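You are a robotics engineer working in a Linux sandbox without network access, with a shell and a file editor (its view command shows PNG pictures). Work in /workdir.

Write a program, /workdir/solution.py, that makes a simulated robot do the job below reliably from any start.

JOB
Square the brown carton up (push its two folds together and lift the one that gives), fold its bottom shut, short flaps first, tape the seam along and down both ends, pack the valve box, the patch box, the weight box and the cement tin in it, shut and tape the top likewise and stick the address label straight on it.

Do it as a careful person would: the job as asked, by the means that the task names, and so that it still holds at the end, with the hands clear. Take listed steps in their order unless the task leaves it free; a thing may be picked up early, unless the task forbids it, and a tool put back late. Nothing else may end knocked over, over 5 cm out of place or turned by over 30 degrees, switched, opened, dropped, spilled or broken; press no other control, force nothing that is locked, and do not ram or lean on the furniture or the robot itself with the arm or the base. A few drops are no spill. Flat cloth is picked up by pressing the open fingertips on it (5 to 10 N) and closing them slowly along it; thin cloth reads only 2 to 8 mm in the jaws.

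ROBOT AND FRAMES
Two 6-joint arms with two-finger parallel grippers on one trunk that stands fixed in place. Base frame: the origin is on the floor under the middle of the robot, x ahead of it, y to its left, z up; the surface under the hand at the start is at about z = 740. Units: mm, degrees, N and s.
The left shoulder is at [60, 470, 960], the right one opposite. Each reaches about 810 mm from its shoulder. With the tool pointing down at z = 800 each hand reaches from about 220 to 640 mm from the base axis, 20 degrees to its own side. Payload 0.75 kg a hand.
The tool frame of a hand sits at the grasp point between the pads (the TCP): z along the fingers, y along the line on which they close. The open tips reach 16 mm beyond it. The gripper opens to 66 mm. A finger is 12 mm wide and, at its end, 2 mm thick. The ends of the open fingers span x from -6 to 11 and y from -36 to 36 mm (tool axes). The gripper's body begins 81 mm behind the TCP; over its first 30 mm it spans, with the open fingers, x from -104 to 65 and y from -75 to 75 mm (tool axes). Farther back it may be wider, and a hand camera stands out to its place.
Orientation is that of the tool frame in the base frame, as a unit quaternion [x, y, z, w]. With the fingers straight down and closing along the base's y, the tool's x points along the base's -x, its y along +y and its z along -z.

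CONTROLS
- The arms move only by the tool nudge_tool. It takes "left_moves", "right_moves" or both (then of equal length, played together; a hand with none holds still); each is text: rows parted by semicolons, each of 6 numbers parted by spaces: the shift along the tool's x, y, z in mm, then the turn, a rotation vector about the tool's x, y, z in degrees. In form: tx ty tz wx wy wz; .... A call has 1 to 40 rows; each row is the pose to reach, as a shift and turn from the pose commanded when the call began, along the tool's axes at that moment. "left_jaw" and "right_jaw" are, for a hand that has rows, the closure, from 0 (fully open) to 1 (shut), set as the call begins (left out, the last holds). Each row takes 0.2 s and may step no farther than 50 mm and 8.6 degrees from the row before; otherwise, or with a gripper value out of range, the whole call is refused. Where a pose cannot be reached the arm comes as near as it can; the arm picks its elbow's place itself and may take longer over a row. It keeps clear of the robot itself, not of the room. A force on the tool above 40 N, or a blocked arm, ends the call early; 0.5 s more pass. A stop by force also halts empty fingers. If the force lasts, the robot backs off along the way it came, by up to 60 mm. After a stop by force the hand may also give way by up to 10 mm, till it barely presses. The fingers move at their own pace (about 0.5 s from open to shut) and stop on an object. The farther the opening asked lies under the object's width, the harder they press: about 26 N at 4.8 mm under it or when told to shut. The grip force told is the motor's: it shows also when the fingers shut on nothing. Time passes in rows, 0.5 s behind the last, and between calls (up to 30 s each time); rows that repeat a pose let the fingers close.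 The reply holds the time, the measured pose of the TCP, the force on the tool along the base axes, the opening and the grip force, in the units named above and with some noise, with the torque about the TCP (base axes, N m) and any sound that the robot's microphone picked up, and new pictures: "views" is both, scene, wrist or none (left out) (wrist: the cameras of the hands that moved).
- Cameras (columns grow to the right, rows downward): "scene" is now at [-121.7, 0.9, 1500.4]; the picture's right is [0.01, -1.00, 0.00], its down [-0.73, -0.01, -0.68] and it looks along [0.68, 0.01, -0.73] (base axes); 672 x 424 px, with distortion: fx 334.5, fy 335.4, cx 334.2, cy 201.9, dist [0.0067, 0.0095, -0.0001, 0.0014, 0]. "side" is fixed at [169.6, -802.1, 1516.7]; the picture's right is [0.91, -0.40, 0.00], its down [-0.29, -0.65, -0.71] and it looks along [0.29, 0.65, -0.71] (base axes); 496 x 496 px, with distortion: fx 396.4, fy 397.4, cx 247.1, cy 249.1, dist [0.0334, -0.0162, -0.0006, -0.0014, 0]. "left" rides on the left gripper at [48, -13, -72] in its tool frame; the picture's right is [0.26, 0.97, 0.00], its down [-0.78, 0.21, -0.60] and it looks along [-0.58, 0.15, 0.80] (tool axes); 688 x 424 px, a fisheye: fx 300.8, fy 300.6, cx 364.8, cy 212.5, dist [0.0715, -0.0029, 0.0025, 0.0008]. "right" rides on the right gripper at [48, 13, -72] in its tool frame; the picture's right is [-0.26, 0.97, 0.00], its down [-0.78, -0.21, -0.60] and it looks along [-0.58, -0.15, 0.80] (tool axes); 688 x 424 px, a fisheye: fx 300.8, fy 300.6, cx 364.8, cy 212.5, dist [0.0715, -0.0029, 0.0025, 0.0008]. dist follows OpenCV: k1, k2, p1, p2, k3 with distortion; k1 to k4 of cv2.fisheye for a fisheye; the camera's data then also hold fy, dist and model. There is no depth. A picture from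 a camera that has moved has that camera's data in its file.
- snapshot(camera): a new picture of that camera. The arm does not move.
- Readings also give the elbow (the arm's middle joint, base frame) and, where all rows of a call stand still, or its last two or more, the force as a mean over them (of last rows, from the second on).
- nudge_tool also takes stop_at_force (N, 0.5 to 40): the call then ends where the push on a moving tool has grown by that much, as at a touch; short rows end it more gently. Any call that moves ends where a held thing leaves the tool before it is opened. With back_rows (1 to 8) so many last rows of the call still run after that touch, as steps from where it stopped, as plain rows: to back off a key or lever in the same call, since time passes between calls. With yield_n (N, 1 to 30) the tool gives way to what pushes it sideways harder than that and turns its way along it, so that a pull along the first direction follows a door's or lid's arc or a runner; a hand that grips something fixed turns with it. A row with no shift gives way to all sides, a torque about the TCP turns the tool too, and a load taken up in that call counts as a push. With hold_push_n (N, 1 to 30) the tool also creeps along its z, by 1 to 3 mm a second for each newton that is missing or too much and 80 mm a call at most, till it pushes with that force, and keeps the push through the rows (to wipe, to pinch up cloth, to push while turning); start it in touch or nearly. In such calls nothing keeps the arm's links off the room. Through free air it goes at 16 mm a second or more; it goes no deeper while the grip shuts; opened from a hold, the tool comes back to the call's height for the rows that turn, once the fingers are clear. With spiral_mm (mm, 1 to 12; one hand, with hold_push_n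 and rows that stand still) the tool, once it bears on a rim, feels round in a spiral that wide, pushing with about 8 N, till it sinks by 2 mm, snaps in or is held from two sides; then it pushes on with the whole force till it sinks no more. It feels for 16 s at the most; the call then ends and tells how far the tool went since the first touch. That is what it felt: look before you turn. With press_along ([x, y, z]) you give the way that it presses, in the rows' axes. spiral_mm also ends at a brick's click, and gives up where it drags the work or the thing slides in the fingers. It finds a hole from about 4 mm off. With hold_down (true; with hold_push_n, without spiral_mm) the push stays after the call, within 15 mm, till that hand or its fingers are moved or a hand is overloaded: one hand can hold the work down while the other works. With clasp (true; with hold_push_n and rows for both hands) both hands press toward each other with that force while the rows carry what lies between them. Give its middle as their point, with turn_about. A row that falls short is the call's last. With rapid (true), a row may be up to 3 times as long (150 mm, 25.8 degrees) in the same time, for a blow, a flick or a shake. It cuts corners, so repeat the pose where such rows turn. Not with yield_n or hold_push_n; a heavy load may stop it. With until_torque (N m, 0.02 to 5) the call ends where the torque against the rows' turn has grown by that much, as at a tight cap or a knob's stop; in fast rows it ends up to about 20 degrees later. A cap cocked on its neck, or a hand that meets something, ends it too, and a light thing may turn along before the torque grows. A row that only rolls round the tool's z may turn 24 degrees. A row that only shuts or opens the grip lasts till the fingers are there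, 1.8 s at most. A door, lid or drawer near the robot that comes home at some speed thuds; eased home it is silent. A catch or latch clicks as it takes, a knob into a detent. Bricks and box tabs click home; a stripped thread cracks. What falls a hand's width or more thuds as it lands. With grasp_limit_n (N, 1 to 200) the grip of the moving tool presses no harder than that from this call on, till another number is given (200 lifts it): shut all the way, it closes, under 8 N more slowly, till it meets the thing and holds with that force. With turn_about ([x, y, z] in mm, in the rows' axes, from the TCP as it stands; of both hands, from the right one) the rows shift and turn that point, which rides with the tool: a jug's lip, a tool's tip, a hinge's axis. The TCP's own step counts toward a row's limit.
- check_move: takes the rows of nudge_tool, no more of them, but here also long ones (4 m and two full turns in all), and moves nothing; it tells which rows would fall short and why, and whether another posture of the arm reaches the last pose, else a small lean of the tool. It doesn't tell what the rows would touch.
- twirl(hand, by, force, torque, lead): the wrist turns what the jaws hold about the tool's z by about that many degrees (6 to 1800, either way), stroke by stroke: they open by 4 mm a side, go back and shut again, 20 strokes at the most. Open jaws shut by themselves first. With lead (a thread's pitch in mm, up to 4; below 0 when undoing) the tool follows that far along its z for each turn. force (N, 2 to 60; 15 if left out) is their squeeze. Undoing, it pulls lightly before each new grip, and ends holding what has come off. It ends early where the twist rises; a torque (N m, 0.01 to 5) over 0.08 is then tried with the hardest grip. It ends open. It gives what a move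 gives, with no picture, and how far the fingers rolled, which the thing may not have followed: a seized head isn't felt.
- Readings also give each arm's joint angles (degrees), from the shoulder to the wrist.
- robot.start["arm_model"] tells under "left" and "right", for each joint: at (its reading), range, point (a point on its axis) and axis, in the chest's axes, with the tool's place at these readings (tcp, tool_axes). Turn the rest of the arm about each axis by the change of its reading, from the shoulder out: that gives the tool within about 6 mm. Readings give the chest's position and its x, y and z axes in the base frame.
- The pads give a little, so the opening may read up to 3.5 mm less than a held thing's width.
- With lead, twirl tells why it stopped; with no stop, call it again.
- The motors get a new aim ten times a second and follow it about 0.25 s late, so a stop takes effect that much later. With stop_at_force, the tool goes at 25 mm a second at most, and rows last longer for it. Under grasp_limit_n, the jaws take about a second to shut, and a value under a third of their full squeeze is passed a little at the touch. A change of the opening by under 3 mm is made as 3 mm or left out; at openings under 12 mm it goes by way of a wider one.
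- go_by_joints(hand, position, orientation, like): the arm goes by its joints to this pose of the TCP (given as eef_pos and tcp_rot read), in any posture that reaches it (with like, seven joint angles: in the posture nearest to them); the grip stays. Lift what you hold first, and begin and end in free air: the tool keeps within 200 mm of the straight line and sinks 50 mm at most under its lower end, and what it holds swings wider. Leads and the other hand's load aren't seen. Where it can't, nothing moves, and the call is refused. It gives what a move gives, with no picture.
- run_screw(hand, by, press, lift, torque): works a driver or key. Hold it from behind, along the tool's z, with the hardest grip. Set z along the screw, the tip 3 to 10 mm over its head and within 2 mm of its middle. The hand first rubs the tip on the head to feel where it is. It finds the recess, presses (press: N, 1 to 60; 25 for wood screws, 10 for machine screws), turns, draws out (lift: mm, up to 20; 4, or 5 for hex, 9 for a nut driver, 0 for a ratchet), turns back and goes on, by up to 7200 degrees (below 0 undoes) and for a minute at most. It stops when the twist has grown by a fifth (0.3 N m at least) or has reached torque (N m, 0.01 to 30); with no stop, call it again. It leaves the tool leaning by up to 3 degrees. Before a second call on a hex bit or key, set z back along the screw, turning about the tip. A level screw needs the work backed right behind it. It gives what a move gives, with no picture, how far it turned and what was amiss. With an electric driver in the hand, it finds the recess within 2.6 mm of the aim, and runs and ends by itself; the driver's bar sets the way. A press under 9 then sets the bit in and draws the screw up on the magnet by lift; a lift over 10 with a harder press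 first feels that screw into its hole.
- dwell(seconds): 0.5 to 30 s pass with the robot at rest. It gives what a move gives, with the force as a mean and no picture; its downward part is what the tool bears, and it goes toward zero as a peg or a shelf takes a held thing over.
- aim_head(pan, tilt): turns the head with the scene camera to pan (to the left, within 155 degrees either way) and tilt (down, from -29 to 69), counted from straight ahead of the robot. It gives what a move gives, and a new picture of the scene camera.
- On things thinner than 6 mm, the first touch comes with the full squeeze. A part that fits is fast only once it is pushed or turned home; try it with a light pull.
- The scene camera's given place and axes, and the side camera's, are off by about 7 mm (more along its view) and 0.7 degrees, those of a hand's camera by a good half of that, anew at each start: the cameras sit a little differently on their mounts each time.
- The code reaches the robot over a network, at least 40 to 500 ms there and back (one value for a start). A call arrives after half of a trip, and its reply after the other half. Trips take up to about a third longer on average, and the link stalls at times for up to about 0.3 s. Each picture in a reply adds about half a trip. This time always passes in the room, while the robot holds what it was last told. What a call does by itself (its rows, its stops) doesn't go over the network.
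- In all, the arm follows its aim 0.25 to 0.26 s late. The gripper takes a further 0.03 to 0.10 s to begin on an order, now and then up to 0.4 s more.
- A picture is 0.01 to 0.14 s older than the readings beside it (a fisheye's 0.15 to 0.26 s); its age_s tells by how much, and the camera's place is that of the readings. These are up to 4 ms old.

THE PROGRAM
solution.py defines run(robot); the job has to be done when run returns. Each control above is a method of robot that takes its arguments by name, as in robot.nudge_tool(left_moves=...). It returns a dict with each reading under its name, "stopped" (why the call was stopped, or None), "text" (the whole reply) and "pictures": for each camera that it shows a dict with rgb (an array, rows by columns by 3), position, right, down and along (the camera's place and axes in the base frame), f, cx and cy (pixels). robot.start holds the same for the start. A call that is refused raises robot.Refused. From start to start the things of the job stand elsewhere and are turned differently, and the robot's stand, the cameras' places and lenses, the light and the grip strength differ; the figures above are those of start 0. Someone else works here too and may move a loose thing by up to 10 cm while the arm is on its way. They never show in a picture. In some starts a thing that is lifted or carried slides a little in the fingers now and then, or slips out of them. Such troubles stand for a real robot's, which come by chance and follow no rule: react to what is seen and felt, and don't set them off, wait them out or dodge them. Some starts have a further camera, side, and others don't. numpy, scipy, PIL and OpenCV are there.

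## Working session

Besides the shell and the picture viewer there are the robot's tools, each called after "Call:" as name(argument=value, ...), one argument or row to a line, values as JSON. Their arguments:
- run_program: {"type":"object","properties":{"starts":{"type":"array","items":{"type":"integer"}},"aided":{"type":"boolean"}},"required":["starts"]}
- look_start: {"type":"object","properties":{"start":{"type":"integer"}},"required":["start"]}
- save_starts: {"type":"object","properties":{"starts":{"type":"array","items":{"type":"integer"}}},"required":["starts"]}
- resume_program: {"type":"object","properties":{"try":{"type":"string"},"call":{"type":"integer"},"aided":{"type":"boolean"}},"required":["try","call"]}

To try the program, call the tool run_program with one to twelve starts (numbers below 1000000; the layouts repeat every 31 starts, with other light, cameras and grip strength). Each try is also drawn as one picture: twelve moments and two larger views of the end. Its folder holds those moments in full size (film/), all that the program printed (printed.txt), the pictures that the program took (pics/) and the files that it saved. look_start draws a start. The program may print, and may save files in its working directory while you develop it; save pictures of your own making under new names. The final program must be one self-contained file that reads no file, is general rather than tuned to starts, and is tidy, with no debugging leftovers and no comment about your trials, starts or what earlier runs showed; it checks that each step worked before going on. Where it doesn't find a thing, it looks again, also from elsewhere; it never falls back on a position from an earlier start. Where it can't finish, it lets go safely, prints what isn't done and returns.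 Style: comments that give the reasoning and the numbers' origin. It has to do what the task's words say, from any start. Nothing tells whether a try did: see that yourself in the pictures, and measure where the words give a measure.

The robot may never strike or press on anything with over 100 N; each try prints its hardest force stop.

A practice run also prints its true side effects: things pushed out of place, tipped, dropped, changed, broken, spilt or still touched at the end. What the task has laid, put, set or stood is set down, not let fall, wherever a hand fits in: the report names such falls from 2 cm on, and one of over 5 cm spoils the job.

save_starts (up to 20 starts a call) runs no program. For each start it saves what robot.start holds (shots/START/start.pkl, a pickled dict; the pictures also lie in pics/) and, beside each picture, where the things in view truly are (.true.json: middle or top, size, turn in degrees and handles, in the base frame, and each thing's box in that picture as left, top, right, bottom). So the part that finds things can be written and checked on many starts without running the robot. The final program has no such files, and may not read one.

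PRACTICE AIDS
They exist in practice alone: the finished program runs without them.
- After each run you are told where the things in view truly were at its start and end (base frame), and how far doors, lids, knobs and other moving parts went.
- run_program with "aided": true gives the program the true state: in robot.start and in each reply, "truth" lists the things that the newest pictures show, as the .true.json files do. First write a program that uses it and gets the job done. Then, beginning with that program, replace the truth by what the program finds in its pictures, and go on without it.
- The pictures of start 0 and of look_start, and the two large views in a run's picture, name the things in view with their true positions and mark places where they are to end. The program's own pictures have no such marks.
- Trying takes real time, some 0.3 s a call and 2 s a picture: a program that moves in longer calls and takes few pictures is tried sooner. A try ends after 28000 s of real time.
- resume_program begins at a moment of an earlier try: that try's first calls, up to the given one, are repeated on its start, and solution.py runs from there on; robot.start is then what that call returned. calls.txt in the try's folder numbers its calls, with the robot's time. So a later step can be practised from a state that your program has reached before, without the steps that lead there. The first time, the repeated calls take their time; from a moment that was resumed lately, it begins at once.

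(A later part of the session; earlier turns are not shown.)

```bash
cd /workdir; cat src/g_job.py
```

```text
# ---------------------------------------------------------------- the job

FIXED = ("stand", "back", "spares", "feeder", "gun")
# Angles of the four upper flaps: standing, shut, and as they spring back while they are folded one after the other.
UPRIGHT, SHUT = (0, 0, 0, 0), (90, 90, 90, 90)
HALF_FOLDED = ((65, 65, 0, 0), (75, 75, 40, 0), (75, 75, 40, 40))
# Where the hands' cameras search for what the head's doesn't find.
LEFT_SPOTS = grid((330, 470, 600), (150, -100))
RIGHT_SPOTS = grid((440, 300, 580), (-680, -420))


def on_bench(point):
    return 200 < point[0] < 690 and -620 < point[1] < 700


class Job:
    def __init__(self, robot):
        self.bot = Mover(robot)
        self.goods, self.tumbled, self.carried = {}, set(), None
        self.gun = self.gun_home = self.hold = self.label = self.twist = self.flat = self.top = None
        self.squaring_spot = self.taping_spot = self.packing_spot = self.sweep = None
        self.again, self.opened, self.shut, self.skew = 0, False, False, 0.0

    @property
    def room(self):
        return self.bot.room

    def steps(self):
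        def shutting(side):
            return [(f"fold the {side}'s short flaps", self.fold_short), (f"fold the {side}'s long flaps", self.fold_long),
                    (f"tape the {side}", self.lay_tape), (f"put the gun back and check the {side}'s tape", self.finish_taping)]

        return ([("calibrate", self.bot.survey), ("find the things", self.look_round), ("make room", self.make_room),
                 ("square the carton up", self.square_up), ("stand it up", self.stand_up)]
                + shutting("bottom") + [("turn the carton over", self.turn_over)]
                + [(f"pack the {name}", functools.partial(self.pack, name)) for name in SIZES]
                + [("slide the carton back", self.slide_back)] + shutting("top")
                + [("stick the label on", self.stick_label), ("check the label", self.check_label)])

    def attempt(self, step, count=4):
        """Each step begins from how things are, so after trouble it can be done again."""
        for k in range(count):
            self.again = k
            try:
                if self.again:
                    self.recover()
                return step()
            except Trouble as trouble:
                print("again:", trouble, [(f.name, f.lineno) for f in traceback.extract_tb(trouble.__traceback__)][1:4])  # dev
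                if k == count - 1:
                    raise

    def recover(self):
        """Takes the hands out of touch, and sets a carried good down again or finds where it fell."""
        self.bot.back_off(R)
        if not self.holding_shut():
            self.bot.back_off(L)
        if self.carried and self.bot.arm[L].load is not None:
            self.set_down(self.carried[0])
        self.carried = None
        for name in [name for name in self.goods if name not in self.room.solids]:
            self.tumbled.add(name)
            self.see_good(name)

    def let_go(self):
        """Leaves everything lying and the hands clear, as far as that can still be done."""
        for step in (self.recover, self.put_gun_back, lambda: self.bot.back_off(L), lambda: self.bot.clear_off(L, R)):
            with contextlib.suppress(Trouble):
                step()

    # ------------------------------------------------------------ looking

    def note_good(self, good):
        self.goods[good.name] = good
        self.room.solids[good.name] = [good_solid(good)]
        t = Spy.T.get(good.name)  # dev
        log(good.name, good.size, good.frame[:2, 3], round(yaw_of(good.frame)), t and ("err", good.frame[:2, 3] - t["centre"][:2], round(wrap(yaw_of(good.frame) - t["yaw"], 180)), t["tilt"]))  # dev

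    def see_good(self, name):
        """Finds a good on the bench, or else in the open carton, and then strikes it off."""
        packing = self.top is not None and self.top[2, 3] < TABLE + ON_BOTTOM + 1 and self.top[2, 2] > 0.9
        for view in self.bot.views(L, [self.top[:2, 3], *LEFT_SPOTS] if packing else LEFT_SPOTS):
            for miss, good in find_good(view, name, on_bench, name in self.tumbled):
                if packing and np.all(np.abs(at(inv(self.top), good.frame[:3, 3])[:2]) < (HALF_SHORT, HALF_LONG)):
                    log(name, "in carton", good.size, at(inv(self.top), good.frame[:3, 3]), "%.1f" % miss)  # dev
                    del self.goods[name]
                    return self.room.solids.pop(name, None)
                if miss < 4.5:
                    return self.note_good(good)
        raise Trouble(f"the {name} isn't seen")

    def note_gun(self, frame):
        self.gun = frame
        self.room.solids["gun"] = gun_solids(frame)
        log("gun", frame[:3, 3], round(yaw_of(frame)), frame[2, 2])  # dev

    def see_flat(self, view, guess, reach, turn):
        x, support = locate(view, flat_model, [guess], reach, turn, (8, 8, 3))
        log("flat", x, "%.2f" % support, carton_words())  # dev
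        if support < 0.4:
            raise Trouble("the flat carton isn't seen")
        self.flat = level(*x)
        self.room.solids["carton"] = [Solid(self.flat, (-FLAT_HALF, -FLAT_LONG, 0), (FLAT_HALF, 0, 14))]

    def look_round(self):
        bot = self.bot
        log(bot.errors)  # dev
        if self.again:
            bot.call("aim_head", pan=-8 + 6 * (-1) ** self.again, tilt=46 + 3 * self.again)
        bot.clear_off(L, R)
        view = bot.see()
        self.see_flat(view, (450, -20, 0), (140, 180), 36)
        self.see_label()
        for name in SIZES:
            self.see_good(name)
        if not self.see_gun():
            raise Trouble("the tape gun isn't seen")
        self.room.map_bench(view, [at(good.frame, good.corners) for good in self.goods.values()]
                            + [at(self.label, block((-58, 90), (-62, 62), (-75, 0))),
                               at(self.gun, np.vstack([ring(-105, 59, 56, (-29, 29)), HANDLE, block((-180, 12), (-12, 32), (-29, 26))]))])

    # ------------------------------------------------------------ planning

    def margin(self, paths, names=FIXED):
        """How well the hands can follow their poses: mm of room, or twice the degrees of joint slack if that is less."""
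        return min(min(self.room.clearance(hand_balls(hand, chain(path, 40, 20)), only=names), 2 * ease(hand, path))
                   for hand, path in paths.items())

    def squaring_margin(self, flat, names=FIXED):
        margin = self.room.clearance(flat_balls(flat), only=names)
        margin = margin if margin < 0 else min(margin, self.margin(squaring_paths(flat), names))
        lying = lying_frame((*lying_spot(flat)[:2, 3], yaw_of(flat), 0))
        return margin if margin < 0 else min(margin, self.margin({R: standing_path(lying, self.taping_spot)}, names))

    def next_drag(self, flat, names=FIXED):
        """(point, shift, frames) of the drag that brings the flat carton nearest to its spot and touches least."""
        goal, options = flat_balls(self.squaring_spot)[:, :3], []
        for spot in grid((0, -90, 90), (-40, -110, -185, -240, -330), [0]):
            point = at(flat, spot)
            way = at(self.squaring_spot, spot) - point
            for aside_by in (0, 20, -20) if point[0] > self.room.front + 20 else ():
                shift = way * min(1, 70 / (norm(way) + 1)) + aside_by * Y
                frames = dragged(flat, point, shift)
                balls = [flat_balls(frame) for frame in frames[1:]]
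                if norm(shift) > 8:
                    squeeze = max(0, 10 - self.room.clearance(np.vstack(balls), only=names))
                    options.append((np.linalg.norm(balls[-1][:, :3] - goal, axis=1).mean() + 2 * squeeze, point, shift, frames))
        for _, point, shift, frames in sorted(options, key=lambda o: o[0]):
            if self.margin({R: [on_flat(point, 60), on_flat(point, 0), on_flat(point + shift, 0)]}) > 6:
                return point, shift, frames
        raise Trouble("the flat carton is out of reach")

    def plan(self):
        """Chooses where the carton is squared up, and notes all the room that the work will take."""
        front = self.room.front
        self.taping_spot = level(max(378, front + 95), -182, 40, TABLE + ON_FLAPS)
        self.packing_spot = level(max(345, front + 80), -55, 18, TABLE + ON_BOTTOM)
        spots = grid(np.arange(max(365, front + 70), 450, 15), np.arange(-96, 110, 12), (0, 10, -10))
        best = 0
        for spot in sorted(spots, key=lambda s: norm((s - (385, -60, 5)) * (1, 0.6, 3))):
            margin = self.squaring_margin(level(*spot))
            if margin > best:
                best, self.squaring_spot = margin, level(*spot)
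            if best > 14:
                break
        if best < 4:
            raise Trouble("no room to square the carton up")
        frames = [self.flat]
        for _ in range(6):
            if gap(frames[-1], self.squaring_spot)[0] > 10 or gap(frames[-1], self.squaring_spot)[1] > 3:
                frames += self.next_drag(frames[-1])[2]
        balls = [flat_balls(frame) for frame in frames]
        balls += [hand_balls(hand, chain(path, 20, 10)) for hand, path in squaring_paths(self.squaring_spot).items()]
        balls += [carton_balls(blend(self.taping_spot, shifted(self.packing_spot, 84 * Z), s), ON_FLAPS, 0) for s in (0, 0.5, 1)]
        balls += [hand_balls(L, [turning(*step, 18)[L] for step in turning_steps(self.packing_spot)], 0)]
        balls = np.vstack(balls)
        self.sweep = balls[balls[:, 2] - balls[:, 3] < TABLE + 70]
        log("plan", self.squaring_spot[:2, 3], round(yaw_of(self.squaring_spot)), "margin %.0f" % best, "front", front, self.room.left, np.array(gap(frames[-1], self.squaring_spot)), "touch %.0f" % self.room.clearance(np.vstack([flat_balls(f) for f in frames]), only=FIXED), len(frames))  # dev

    # ------------------------------------------------------------ the goods

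    def in_the_way(self, good):
        return good_solid(good).clearance(self.sweep) < 12

    def awkward(self, good):
        """Whether the good is easier to take now than it will be when it is to be packed."""
        holds = self.holds(good)
        return holds and not self.packing(good, self.packing_spot, min(8, holds[0][0] - 3))

    def holds(self, good, top=None, gone=()):
        """The grasps that there are room and reach for: (score, slant, grasp, wrist's bend), best first.
        The open carton stands at top, and the goods named in gone are packed."""
        found = []
        for slant, grasp in grasps(good):
            path = taking(good.frame @ grasp)
            balls = hand_balls(L, path[:3] + [backed(path[2], 20)], good.opening)
            room = self.room.clearance(balls, skip=(good.name, "carton", *gone))
            room = room if top is None else min(room, carton_solid(top, FLAP).clearance(balls))
            # The balls are some mm fatter than the fingers.
            if room > -4:
                found += [(min(room, 10) + min(slack, 15) / 3, slant, grasp, np.sign(q[4])) for slack, q in ways(L, path) if slack > 2]
        return sorted(found, key=lambda f: -f[0])

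    def packing(self, good, top, least=-4):
        """A grasp, the wrist's bend and the way into the carton, or None. The good should come down nearly level."""
        wanted = SLOTS[good.name][2]
        holds = self.holds(good, top, list(SIZES)[:list(SIZES).index(good.name)])
        for score, slant, grasp, bend in sorted(holds, key=lambda h: abs(h[1] - wanted) / 2 - h[0]):
            if abs(slant - wanted) < 20 and score > least:
                return grasp, bend, packing_path(top, good, grasp)
        return None

    def parking(self, good, top=None):
        """A grasp, the wrist's bend and the nearest place out of the way from where the good can be packed, or None."""
        here, room, holds = good.frame, self.room, self.holds(good, top)
        yaws = (yaw_of(here),) if good.round else (-40, 0, 45, 90, 140, 180, -135, -90)
        spots = grid(np.arange(room.front + 35, 620, 15), np.arange(60, room.left - 30, 15), yaws)
        others = [name for name in self.goods if name != good.name] + ["stand"]
        for spot in sorted(spots, key=lambda s: norm(s[:2] - here[:2, 3]) + 0.3 * abs(wrap(s[2] - yaw_of(here)))) if holds else ():
            there = good.moved(level(*spot))
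            balls = placed(there.frame, good_balls(good))
            if (balls[:, 0].min() < room.front + 12 or balls[:, 1].max() > room.left - 15 or room.clearance(balls, only=FIXED) < 14
                    or room.clearance(balls, only=others) < 28 or good_solid(there).clearance(self.sweep) < 22
                    or not self.packing(there, self.packing_spot, 12)):
                continue
            again = [hold for hold in self.holds(there) if hold[0] > 9]
            for _, _, grasp, bend in holds:
                if any(np.allclose(grasp, hold[2]) and bend == hold[3] for hold in again):
                    return grasp, bend, there
        return None

    def take(self, name, choose):
        """Grasps a good. choose(good) gives (grasp, wrist's bend, where it is to go); that last is returned.

        The hand's camera looks last, as the good may have been moved while the arm was on its way."""
        bot, arm = self.bot, self.bot.arm[L]
        for look in range(4):
            before = self.goods[name]
            choice = choose(before)
            if choice is None:
                raise Trouble(f"no way to take the {name}")
            grasp, bend, goal = choice
            bot.travel(L, taking(before.frame @ grasp), bend)
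            bot.grip({L: before.opening}, 2)
            found = find_good(bot.see(L), name, lambda p: norm(p[:2] - before.frame[:2, 3]) < 130, name in self.tumbled)
            if found and found[0][0] < 3.5:
                good = found[0][1]
                turn = 0 if good.round else wrap(yaw_of(good.frame) - yaw_of(before.frame), 180)
                self.note_good(good.moved(level(*good.frame[:2, 3], yaw_of(before.frame) + turn)))
                if good.size == before.size and gap(good.frame, before.frame)[0] < 15 and abs(turn) < 12:
                    break
            elif look < 3:
                self.see_good(name)
        else:
            # The fingers may hide a good from their own camera; the head's fit is then good enough for the jaws.
            if self.goods[name] is not before:
                raise Trouble(f"the {name} isn't seen clearly")
        good = self.goods[name]
        path = taking(good.frame @ grasp)
        bot.move({L: path[1]})
        bot.settle(L)
        bot.move({L: path[2]}, mm=12)
        bot.settle(L)
        rep("at good", [L])  # dev
        del self.room.solids[name]
        # Enough for the heaviest good, and gentle on the boxes.
        bot.grip({L: 0}, 7, grasp_limit_n=15)
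        rep("gripped", [L])  # dev
        if not good.size[1] - 12 < arm.width < good.opening - 3:
            raise Trouble(f"the {name} isn't in the jaws")
< truncated lines 273-288 >
...bot.settle(L)
        bot.move({L: shifted(tool, -3 * Z)}, mm=6)
        rep("put", [L])  # dev
        self.release()
        bot.move({L: taking(tool)[1::-1]}, mm=20)
        self.note_good(there)

    def make_room(self):
        self.plan()
        unmoved = list(self.goods.values())
        while True:
            waiting = sorted(filter(self.in_the_way, unmoved), key=lambda good: -good.frame[1, 3])
            # A good that is hemmed in is freed by moving its nearest neighbour.
            near = sorted(unmoved, key=lambda good: gap(good.frame, waiting[0].frame)[0]) if waiting else []
            good = next((good for good in waiting + list(filter(self.awkward, unmoved)) + near if self.parking(good)), None)
            if good is None:
                break
            self.set_down(self.take(good.name, self.parking))
            unmoved.remove(good)
        if waiting:
            raise Trouble(f"the {waiting[0].name} can't be moved out of the way")

    # ------------------------------------------------------------ squaring up

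    def slide_flat(self):
        """Presses on the flat carton and drags it to the chosen spot: the pads hold it better than the bench does."""
        bot, around = self.bot, FIXED + tuple(SIZES)
        bot.clear_off(L)
        for drags in range(12):
            bot.clear_off(R)
            self.see_flat(bot.see(), (*self.flat[:2, 3], yaw_of(self.flat)), (110, 110), 24)
            far, turn = gap(self.flat, self.squaring_spot)
            log("margin", self.squaring_margin(self.flat, around), far, turn)  # dev
            if far < 25 + 5 * drags and turn < 6 + drags and self.squaring_margin(self.flat, around) > 8 - drags:
                return
            point, shift, frames = self.next_drag(self.flat, around)
            bot.travel(R, [on_flat(point, 60), on_flat(point, -7), on_flat(point + shift, -7)])
            bot.move({R: on_flat(point, 2)}, mm=12, jaws={R: 0})
            # 6 mm of give in the arm presses with about 14 N, and then the hand trails by 4 mm.
            bot.press({R: -3 * Z}, {R: 5})
            bot.shift({R: shift + 4 * unit(shift)}, mm=12, rest=1)
            bot.shift({R: 70 * Z}, mm=20)
            self.flat = frames[-1]
        raise Trouble("the flat carton won't slide")

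    def pry_open(self):
        """Pushes the folds together and carries the right one up, till the walls stand. Returns the flat carton's frame."""
        bot, left, right = self.bot, self.bot.arm[L], self.bot.arm[R]
        paths = squaring_paths(self.flat)
        for hand in (L, R):
            bot.travel(hand, paths[hand])
        bot.move({hand: shifted(paths[hand][1], 18 * Z) for hand in (L, R)}, jaws={L: OPEN, R: OPEN})
        bot.settle(L, R)
        # Both hands feel for the bench. The left stays pressed on it, as a stop. The right fold is 4 mm above it.
        bot.shift({L: -18 * Z, R: -18 * Z}, mm=6)
        bot.press({L: -2.5 * Z, R: -2 * Z}, {L: 5.5, R: 3})
        rep("touch")  # dev
        if max(at(arm.pose, TIP * Z)[2] for arm in (left, right)) > TABLE + 11:
            raise Trouble("a hand has come down on the flat carton")
        height = right.pose[2, 3] + 4
        bot.move({R: pose((*right.aim[:2, 3], height), right.aim[:3, :3])})
        bot.settle(R)
        # With less than about 24 N the carton tips up without opening.
        push = self.flat[:3, 1]
        for _ in range(16):
            bot.shift({R: 5 * push + np.clip(height - right.pose[2, 3], -2, 2) * Z}, mm=3)
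            if right.lag(push) > 19 or right.force @ push < -28:
                break
        else:
            raise Trouble("the flat carton gives no hold")
        log("push", "lag %.1f" % right.lag(push), "z %.1f" % (right.pose[2, 3] - height), right.force, left.force)  # dev
        bot.shift({R: 45 * Z + 3 * push}, mm=5)
        kt("lifted"); rep("", [R])  # dev
        flat = self.flat @ pose((0, at(inv(self.flat) @ left.pose, TIP * Z)[1], 0))
        bot.move({R: [raising(flat, angle) for angle in (22, 30, 40, 48)]}, mm=6, deg=3)
        kt("48"); rep("", [R])  # dev
        # The left hand leans back, out of the rising wall's way.
        bot.move({L: at_left_fold(flat, -3, 2, 50), R: raising(flat, 56)}, mm=5, deg=3)
        bot.send({R: [raising(flat, angle) for angle in range(58, 87, 2)]})
        kt("86"); rep("", [R])  # dev
        bot.move({L: [shifted(left.aim, 40 * Z), shearing(flat @ pose(-120 * Y), 90)[L]]}, mm=10, deg=3)
        return flat

    def bend(self, base, start, end):
        """Bends the walls from the angle start to end, and holds them while the creases set."""
        bot, home, back = self.bot, lying_spot(self.flat), end < 90
        path = [shearing(blend(base, home, s), start + s * (end - start), 0, back) for s in np.linspace(0, 1, 20)]
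        bot.move({hand: [step[hand] for step in path] for hand in (L, R)}, mm=10)
        kt("bent %d" % end); rep()  # dev
        bot.call("dwell", seconds=15)
        path = [shearing(home, angle, out, back) for angle, out in ((end, 0), ((end + 90) / 2, 3), (90, 10), (90, 40))]
        bot.move({hand: [step[hand] for step in path] + [shifted(path[-1][hand], 50 * Z)] for hand in (L, R)}, mm=10)

    def fit_lying(self, view, skews):
        home = lying_spot(self.flat)
        guesses = [(*at(home, (0, HALF_SHORT * sin(skew), 0))[:2], yaw_of(home), skew) for skew in skews]
        return locate(view, lying_model, guesses, *(((90, 90), 30) if self.again else ((36, 60), 9)), (8, 8, 3, 8))

    def see_lying(self, skews):
        """Returns the frame under the lying carton, and by how much its walls lean."""
        self.bot.clear_off(L, R)
        x, support = self.fit_lying(self.bot.see(), skews)
        log("lying", x, "%.2f" % support, carton_words())  # dev
        if support < 0.4:
            raise Trouble("the opened carton isn't seen")
        self.top = lying_frame(x)
        wide = 125 + abs(HALF_SHORT * sin(x[3]))
        self.room.solids["carton"] = [Solid(level(*x[:3]), (-140, -wide, 0), (140, wide, 180))]
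        return level(*x[:3]) @ pose(-HALF_SHORT * sin(x[3]) * Y), x[3]

    def square_up(self):
        """The creases keep about 0.7 of a bend that is held, more or less by the card; so bend, look and bend again."""
        bot, end = self.bot, 126
        if not self.opened:
            self.slide_flat()
            self.flat, self.opened = self.pry_open(), True
            self.room.solids["carton"] = [Solid(lying_spot(self.flat), (-150, -150, 0), (150, 150, 180))]
            self.bend(self.flat @ pose(-120 * Y), 90, end)
        for _ in range(5):
            base, skew = self.see_lying((-30, -15, 0, 15))
            # Friction in the creases holds the walls anywhere within some degrees; that is put right once it stands.
            if -5 < skew < 10:
                return
            end = min(140, max(end, 110) - 0.8 * skew) if skew < 0 else 75
            path = [shearing(base, 90 + skew, out, skew > 0) for out in (40, 0)]
            for hand in (L, R):
                bot.travel(hand, [shifted(path[0][hand], 50 * Z), path[0][hand], shearing(lying_spot(self.flat), end, 0, skew > 0)[hand]])
            bot.move({hand: [step[hand] for step in path] for hand in (L, R)}, mm=15, jaws={L: OPEN, R: OPEN})
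            self.bend(base, 90 + skew, end)
        raise Trouble("the carton won't stay square")

    def stands(self):
        self.bot.clear_off(L, R)
        view = self.bot.see()
        standing, lying = self.fit_standing(view, self.taping_spot, [UPRIGHT], 2)[1], self.fit_lying(view, [0])[1]
        log("stands %.2f lies %.2f" % (standing, lying))  # dev
        return standing > lying

    def stand_up(self):
        if not (self.again and self.stands()):
            if self.again:
                self.square_up()
            self.tip_up()
            if not self.stands():
                raise Trouble("the carton has fallen back")
        self.top = self.taping_spot
        self.see_flaps(UPRIGHT, doubt=1)

    def tip_up(self):
        bot = self.bot
        path = standing_path(self.top, self.taping_spot)
        bot.grip({R: 44}, 1)
        bot.travel(R, path)
        bot.settle(R)
        bot.move({R: path[1]}, mm=15)
        bot.grip({R: 0})
        rep("pinched", [R])  # dev
        bot.move({R: path[2:-1]}, mm=12, deg=4, rest=2)
        kt("up"); rep("", [R])  # dev
        bot.grip({R: 30})
        bot.move({R: path[-1]}, mm=15)
        self.note_standing(self.taping_spot, FLAP)

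    def note_standing(self, top, above):
        self.top = top
        self.room.solids["carton"] = [carton_solid(top, above)]

    def fit_standing(self, view, top, guesses, doubt):
        """guesses: for the upper flaps. The greater the doubt (0 to 2), the farther round top the carton is sought."""
        reach, turn = ((18, 6), (42, 15), (108, 30))[doubt]
        # Once it is taped, it stays square.
        skews = ((0,), (0, -12), (0, -15, -30))[doubt * (self.gun_home is None)]
        guesses = [(*top[:2, 3], yaw_of(top), skew, *flaps) for flaps in guesses for skew in skews]
        return locate(view, standing_model(top[2, 3] - TABLE), guesses, (reach, reach), turn, (8, 8, 3, 3, 8, 8, 8, 8))

    def see_standing(self, *guesses, doubt=None):
        """Finds the standing carton again. Returns the angles of its upper flaps."""
        view = self.bot.see()
        x, support = self.fit_standing(view, self.top, guesses, 2 * bool(self.again) if doubt is None else doubt)
        log("standing", x, "%.2f" % support, carton_words())  # dev
        if support < 0.4 and doubt != 2:
            return self.see_standing(*guesses, doubt=2)
        if support < 0.4:
            raise Trouble("the carton isn't seen standing")
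        top = level(*x[:3], self.top[2, 3])
        self.skew, self.shut = x[3], looks_shut(view, top)
        flaps = vec(*SHUT) if self.shut else x[4:]
        self.note_standing(top, FLAP * cos(np.abs(flaps).min()))
        return flaps

    def see_flaps(self, *guesses, doubt=None):
        """As see_standing, with the hands clear. A carton that is off its place for folding and taping is put there."""
        self.bot.clear_off(L, R)
        flaps = self.see_standing(*guesses or (UPRIGHT, *HALF_FOLDED, SHUT), doubt=doubt)
        if np.any(gap(self.top, self.taping_spot) > vec(35, 10)):
            self.slide_to(self.taping_spot, flaps)
        return flaps

    # ------------------------------------------------------------ folding

    def fold_short(self):
        """Both short flaps at once, so that the pushes cancel; far past level and held there, as they spring back."""
        bot = self.bot
        if self.again:
            self.see_flaps()
        if self.top[2, 3] > TABLE + ON_BOTTOM + 1:
            self.true_up()
        arcs = {hand: [pushing_short(self.top, hand, angle) for angle in range(0, 121, 10)] for hand in (L, R)}
        for hand in (L, R):
            bot.travel(hand, [pushing_short(self.top, hand, 0, 40)] + arcs[hand])
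        bot.grip({L: OPEN, R: OPEN}, 1)
        bot.settle(L, R)
        bot.move(arcs, mm=8)
        kt("short"); rep()  # dev
        bot.call("dwell", seconds=10)
        bot.move({hand: [pushing_short(self.top, hand, angle, off) for angle, off in ((100, 4), (80, 6), (50, 15), (20, 50))]
                  for hand in (L, R)}, mm=15)
        bot.clear_off(L, R)
        if self.see_standing(HALF_FOLDED[0])[:2].min() < 45:
            raise Trouble("the short flaps don't stay folded")

    def fold_long(self, begun=False):
        """The short flaps have to be level, or the long ones jam on them: the right fingers wedge them down.
        That is no longer needed once the far flap leans over them."""
        far = 0
        if begun or self.again:
            self.bot.back_off(L)
            flaps = self.see_flaps()
            far = flaps[2] * (flaps[2] > 15)
            if not far and flaps[:2].min() < 45:
                self.fold_short()
        bot, top, right = self.bot, self.top, self.bot.arm[R]
        bot.travel(R, [wedging(top, 120), wedging(top, -33), straddling(top, 0, 60), straddling(top, 90, 60), straddling(top, 90, -45)])
        bot.travel(L, [pinching(top, far, -45)] + [pinching(top, angle) for angle in (far, 55, 80)])
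        bot.grip({L: OPEN, R: OPEN}, 1)
        if not far:
            bot.move({R: wedging(top, 45)})
            bot.settle(L, R)
            bot.move({R: wedging(top, -16)}, mm=6)
            # A little give in the jaws keeps the flaps' edges from snapping past level.
            bot.grip({R: right.width - 2.5}, 2)
            bot.move({R: wedging(top, -33)}, mm=4)
            kt("wedged"); rep("", [R])  # dev
        bot.move({L: pinching(top, far)}, mm=15)
        bot.grip({L: 0}, grasp_limit_n=200)
        rep("pinch", [L])  # dev
        bot.move({L: [pinching(top, angle) for angle in np.linspace(far, 55, 12)]})
        kt("55"); rep()  # dev
        bot.grip({R: 10})
        bot.move({R: wedging(top, 110)}, mm=15)
        bot.move({L: [pinching(top, angle) for angle in range(60, 81, 5)]})
        kt("80"); rep("", [L])  # dev
        # The near flap is pushed close to the left hand, which keeps the carton from sliding and turning.
        beside = straddling(top, 0, 60, 28)
        bot.move({R: [shifted(beside, 56 * Z), beside]}, mm=20, deg=8, jaws={R: OPEN})
        bot.move({R: [straddling(top, angle, 60) for angle in range(0, 81, 10)]}, mm=6)
        kt("near"); rep()  # dev
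        bot.call("dwell", seconds=5)
        bot.move({R: [straddling(top, 60, 60, 3), straddling(top, 40, 60, 14), straddling(top, 30, 60, 24), straddling(top, 30, -45, 24)]}, mm=15)
        kt("over"); rep("", [R])  # dev
        bot.move({R: [straddling(top, angle, -45) for angle in (40, 50, 60, 68)]}, mm=6)
        bot.move({L: pinching(top, 66)}, deg=4)
        bot.grip({L: 22})
        kt("hand over"); rep()  # dev
        bot.move({L: [pinching(top, 66, -18), shifted(pinching(top, 66, -30), 50 * Z)]}, mm=12)
        bot.move({R: [straddling(top, 80, -45), straddling(top, 90, -45), straddling(top, 90, -45, -10)]}, mm=5, rest=2)
        kt("shut"); rep("", [R])  # dev
        self.note_standing(top, 2)
        self.hold_shut()
        kt("held"); rep()  # dev
        bot.shift({R: 70 * Z}, mm=12)
        if not self.holding_shut():
            raise Trouble("the long flaps don't lie flat")

    def hold_shut(self):
        bot = self.bot
        bot.grip({L: OPEN}, 1)
        bot.travel(L, [holding_seam(self.top, 50), holding_seam(self.top, -55)])
        bot.settle(L)
        bot.move({L: holding_seam(self.top, -30)}, mm=8, rest=2)

    def holding_shut(self):
        """Whether the left fingertips are on the seam, no higher than flaps that lie flat would let them be."""
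        if self.top is None:
            return False
        x, y, z = at(inv(self.top) @ self.bot.arm[L].pose, TIP * Z)
        log("seam hold", vec(x, y, z))  # dev
        return abs(x) < 20 and abs(y - 20) < 30 and -12 < z < 14
```

Call:
resume_program(
  try="106_start8",
  call=201,
  aided=true,
)

```text
start 8: the program ran to its end; ended at 1319 s after 450 calls; force stops 0; side effects: none; picture: runs/108_start8/film.png
truly, at the start (base frame, mm): brown carton middle [393.0, -13.0, 742.0], turned -90.0 degrees; valve box middle [305.0, 192.0, 761.0], turned -29.0 degrees; brown carton inside top [349.0, -13.0, 828.0], turned -90.0 degrees; patch box middle [346.0, 364.0, 756.0], turned -57.0 degrees; weight box middle [446.0, 322.0, 757.0], turned -13.0 degrees; cement tin middle [467.0, 173.0, 766.0], turned -117.0 degrees; address label middle [568.0, 277.0, 815.0], turned -107.0 degrees; brown carton left wall middle [394.0, 22.0, 749.0], turned to 2.0 degrees (shut 90.0, open 0.0); brown carton left bottom flap middle [304.0, 23.0, 749.0], turned to 0.0 degrees (shut 90.0, open 0.0); brown carton front bottom flap middle [300.0, -12.0, 742.0], turned to 0.0 degrees (shut 90.0, open 0.0); brown carton left top flap middle [484.0, 21.0, 749.0], turned to 0.0 degrees (shut 90.0, open 0.0); brown carton front top flap middle [487.0, -14.0, 742.0], turned to 0.0 degrees (shut 90.0, open 0.0); brown carton back wall middle [392.0, -183.0, 752.0], turned to 178.0 degrees (shut 90.0, open 0.0); brown carton back bottom flap middle [298.0, -182.0, 752.0], turned to 0.0 degrees (shut 90.0, open 0.0); spare tape roll middle [470.0, 450.0, 764.0], turned -90.0 degrees; brown carton back top flap middle [486.0, -184.0, 752.0], turned to 0.0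 degrees (shut 90.0, open 0.0)
truly, at the end (base frame, mm): brown carton middle [466.0, -132.0, 792.0], turned -53.0 degrees; valve box middle [468.0, -202.0, 768.0], turned -61.0 degrees; brown carton inside top [397.0, -184.0, 748.0], turned -53.0 degrees; patch box middle [408.0, -126.0, 763.0], turned 130.0 degrees; weight box middle [345.0, -174.0, 764.0], turned -55.0 degrees; cement tin middle [400.0, -249.0, 773.0], turned -171.0 degrees; address label middle [568.0, 277.0, 815.0], turned -107.0 degrees; brown carton right top flap middle [446.0, -249.0, 839.0], turned to 90.0 degrees (shut 90.0, open 0.0); brown carton right wall middle [473.0, -283.0, 792.0], turned to 88.4 degrees (shut 90.0, open 0.0); red tape gun middle [484.0, -438.0, 769.0], turned 32.0 degrees; brown carton back top flap middle [365.0, -214.0, 843.0], turned to 90.2 degrees (shut 90.0, open 0.0); brown carton front top flap middle [432.0, -158.0, 843.0], turned to 90.3 degrees (shut 90.0, open 0.0); brown carton right bottom flap middle [446.0, -249.0, 745.0], turned to 89.7 degrees (shut 90.0, open 0.0); brown carton back wall middle [331.0, -240.0, 792.0], turned to 91.6 degrees (shut 90.0, open 0.0); brown carton back bottom flap middle [365.0, -214.0, 742.0], turned to 90.0 degrees (shut 90.0, open 0.0); brown carton left top flap middle [352.0, -123.0, 839.0], turned to 90.0 degrees (shut 90.0, open 0.0)
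truly, parts that move: brown carton left wall turns from 90 (shut) to 0 (open) degrees: 2 at the start, 2 to 135 on the way, 88.4 at the end; brown carton left bottom flap turns from 90 (shut) to 0 (open) degrees: 0 at the start, 0 to 118.3 on the way, 89.7 at the end; brown carton front bottom flap turns from 90 (shut) to 0 (open) degrees: 0 at the start, 0 to 90.3 on the way, 90 at the end; brown carton left top flap turns from 90 (shut) to 0 (open) degrees: 0 at the start, 0 to 116.8 on the way, 90 at the end; brown carton front top flap turns from 90 (shut) to 0 (open) degrees: 0 at the start, -0.4 to 90.3 on the way, 90.3 at the end; brown carton back wall turns from 90 (shut) to 0 (open) degrees: 178 at the start, 45 to 178 on the way, 91.6 at the end; brown carton back bottom flap turns from 90 (shut) to 0 (open) degrees: 0 at the start, -0.9 to 90.3 on the way, 90 at the end; brown carton back top flap turns from 90 (shut) to 0 (open) degrees: 0 at the start, 0 to 90.3 on the way, 90.2 at the end
again: the tape gun isn't seen in the hand [('lay_tape', 2305), ('tape_wall', 2249), ('hover', 2229)]
reached step 19
```

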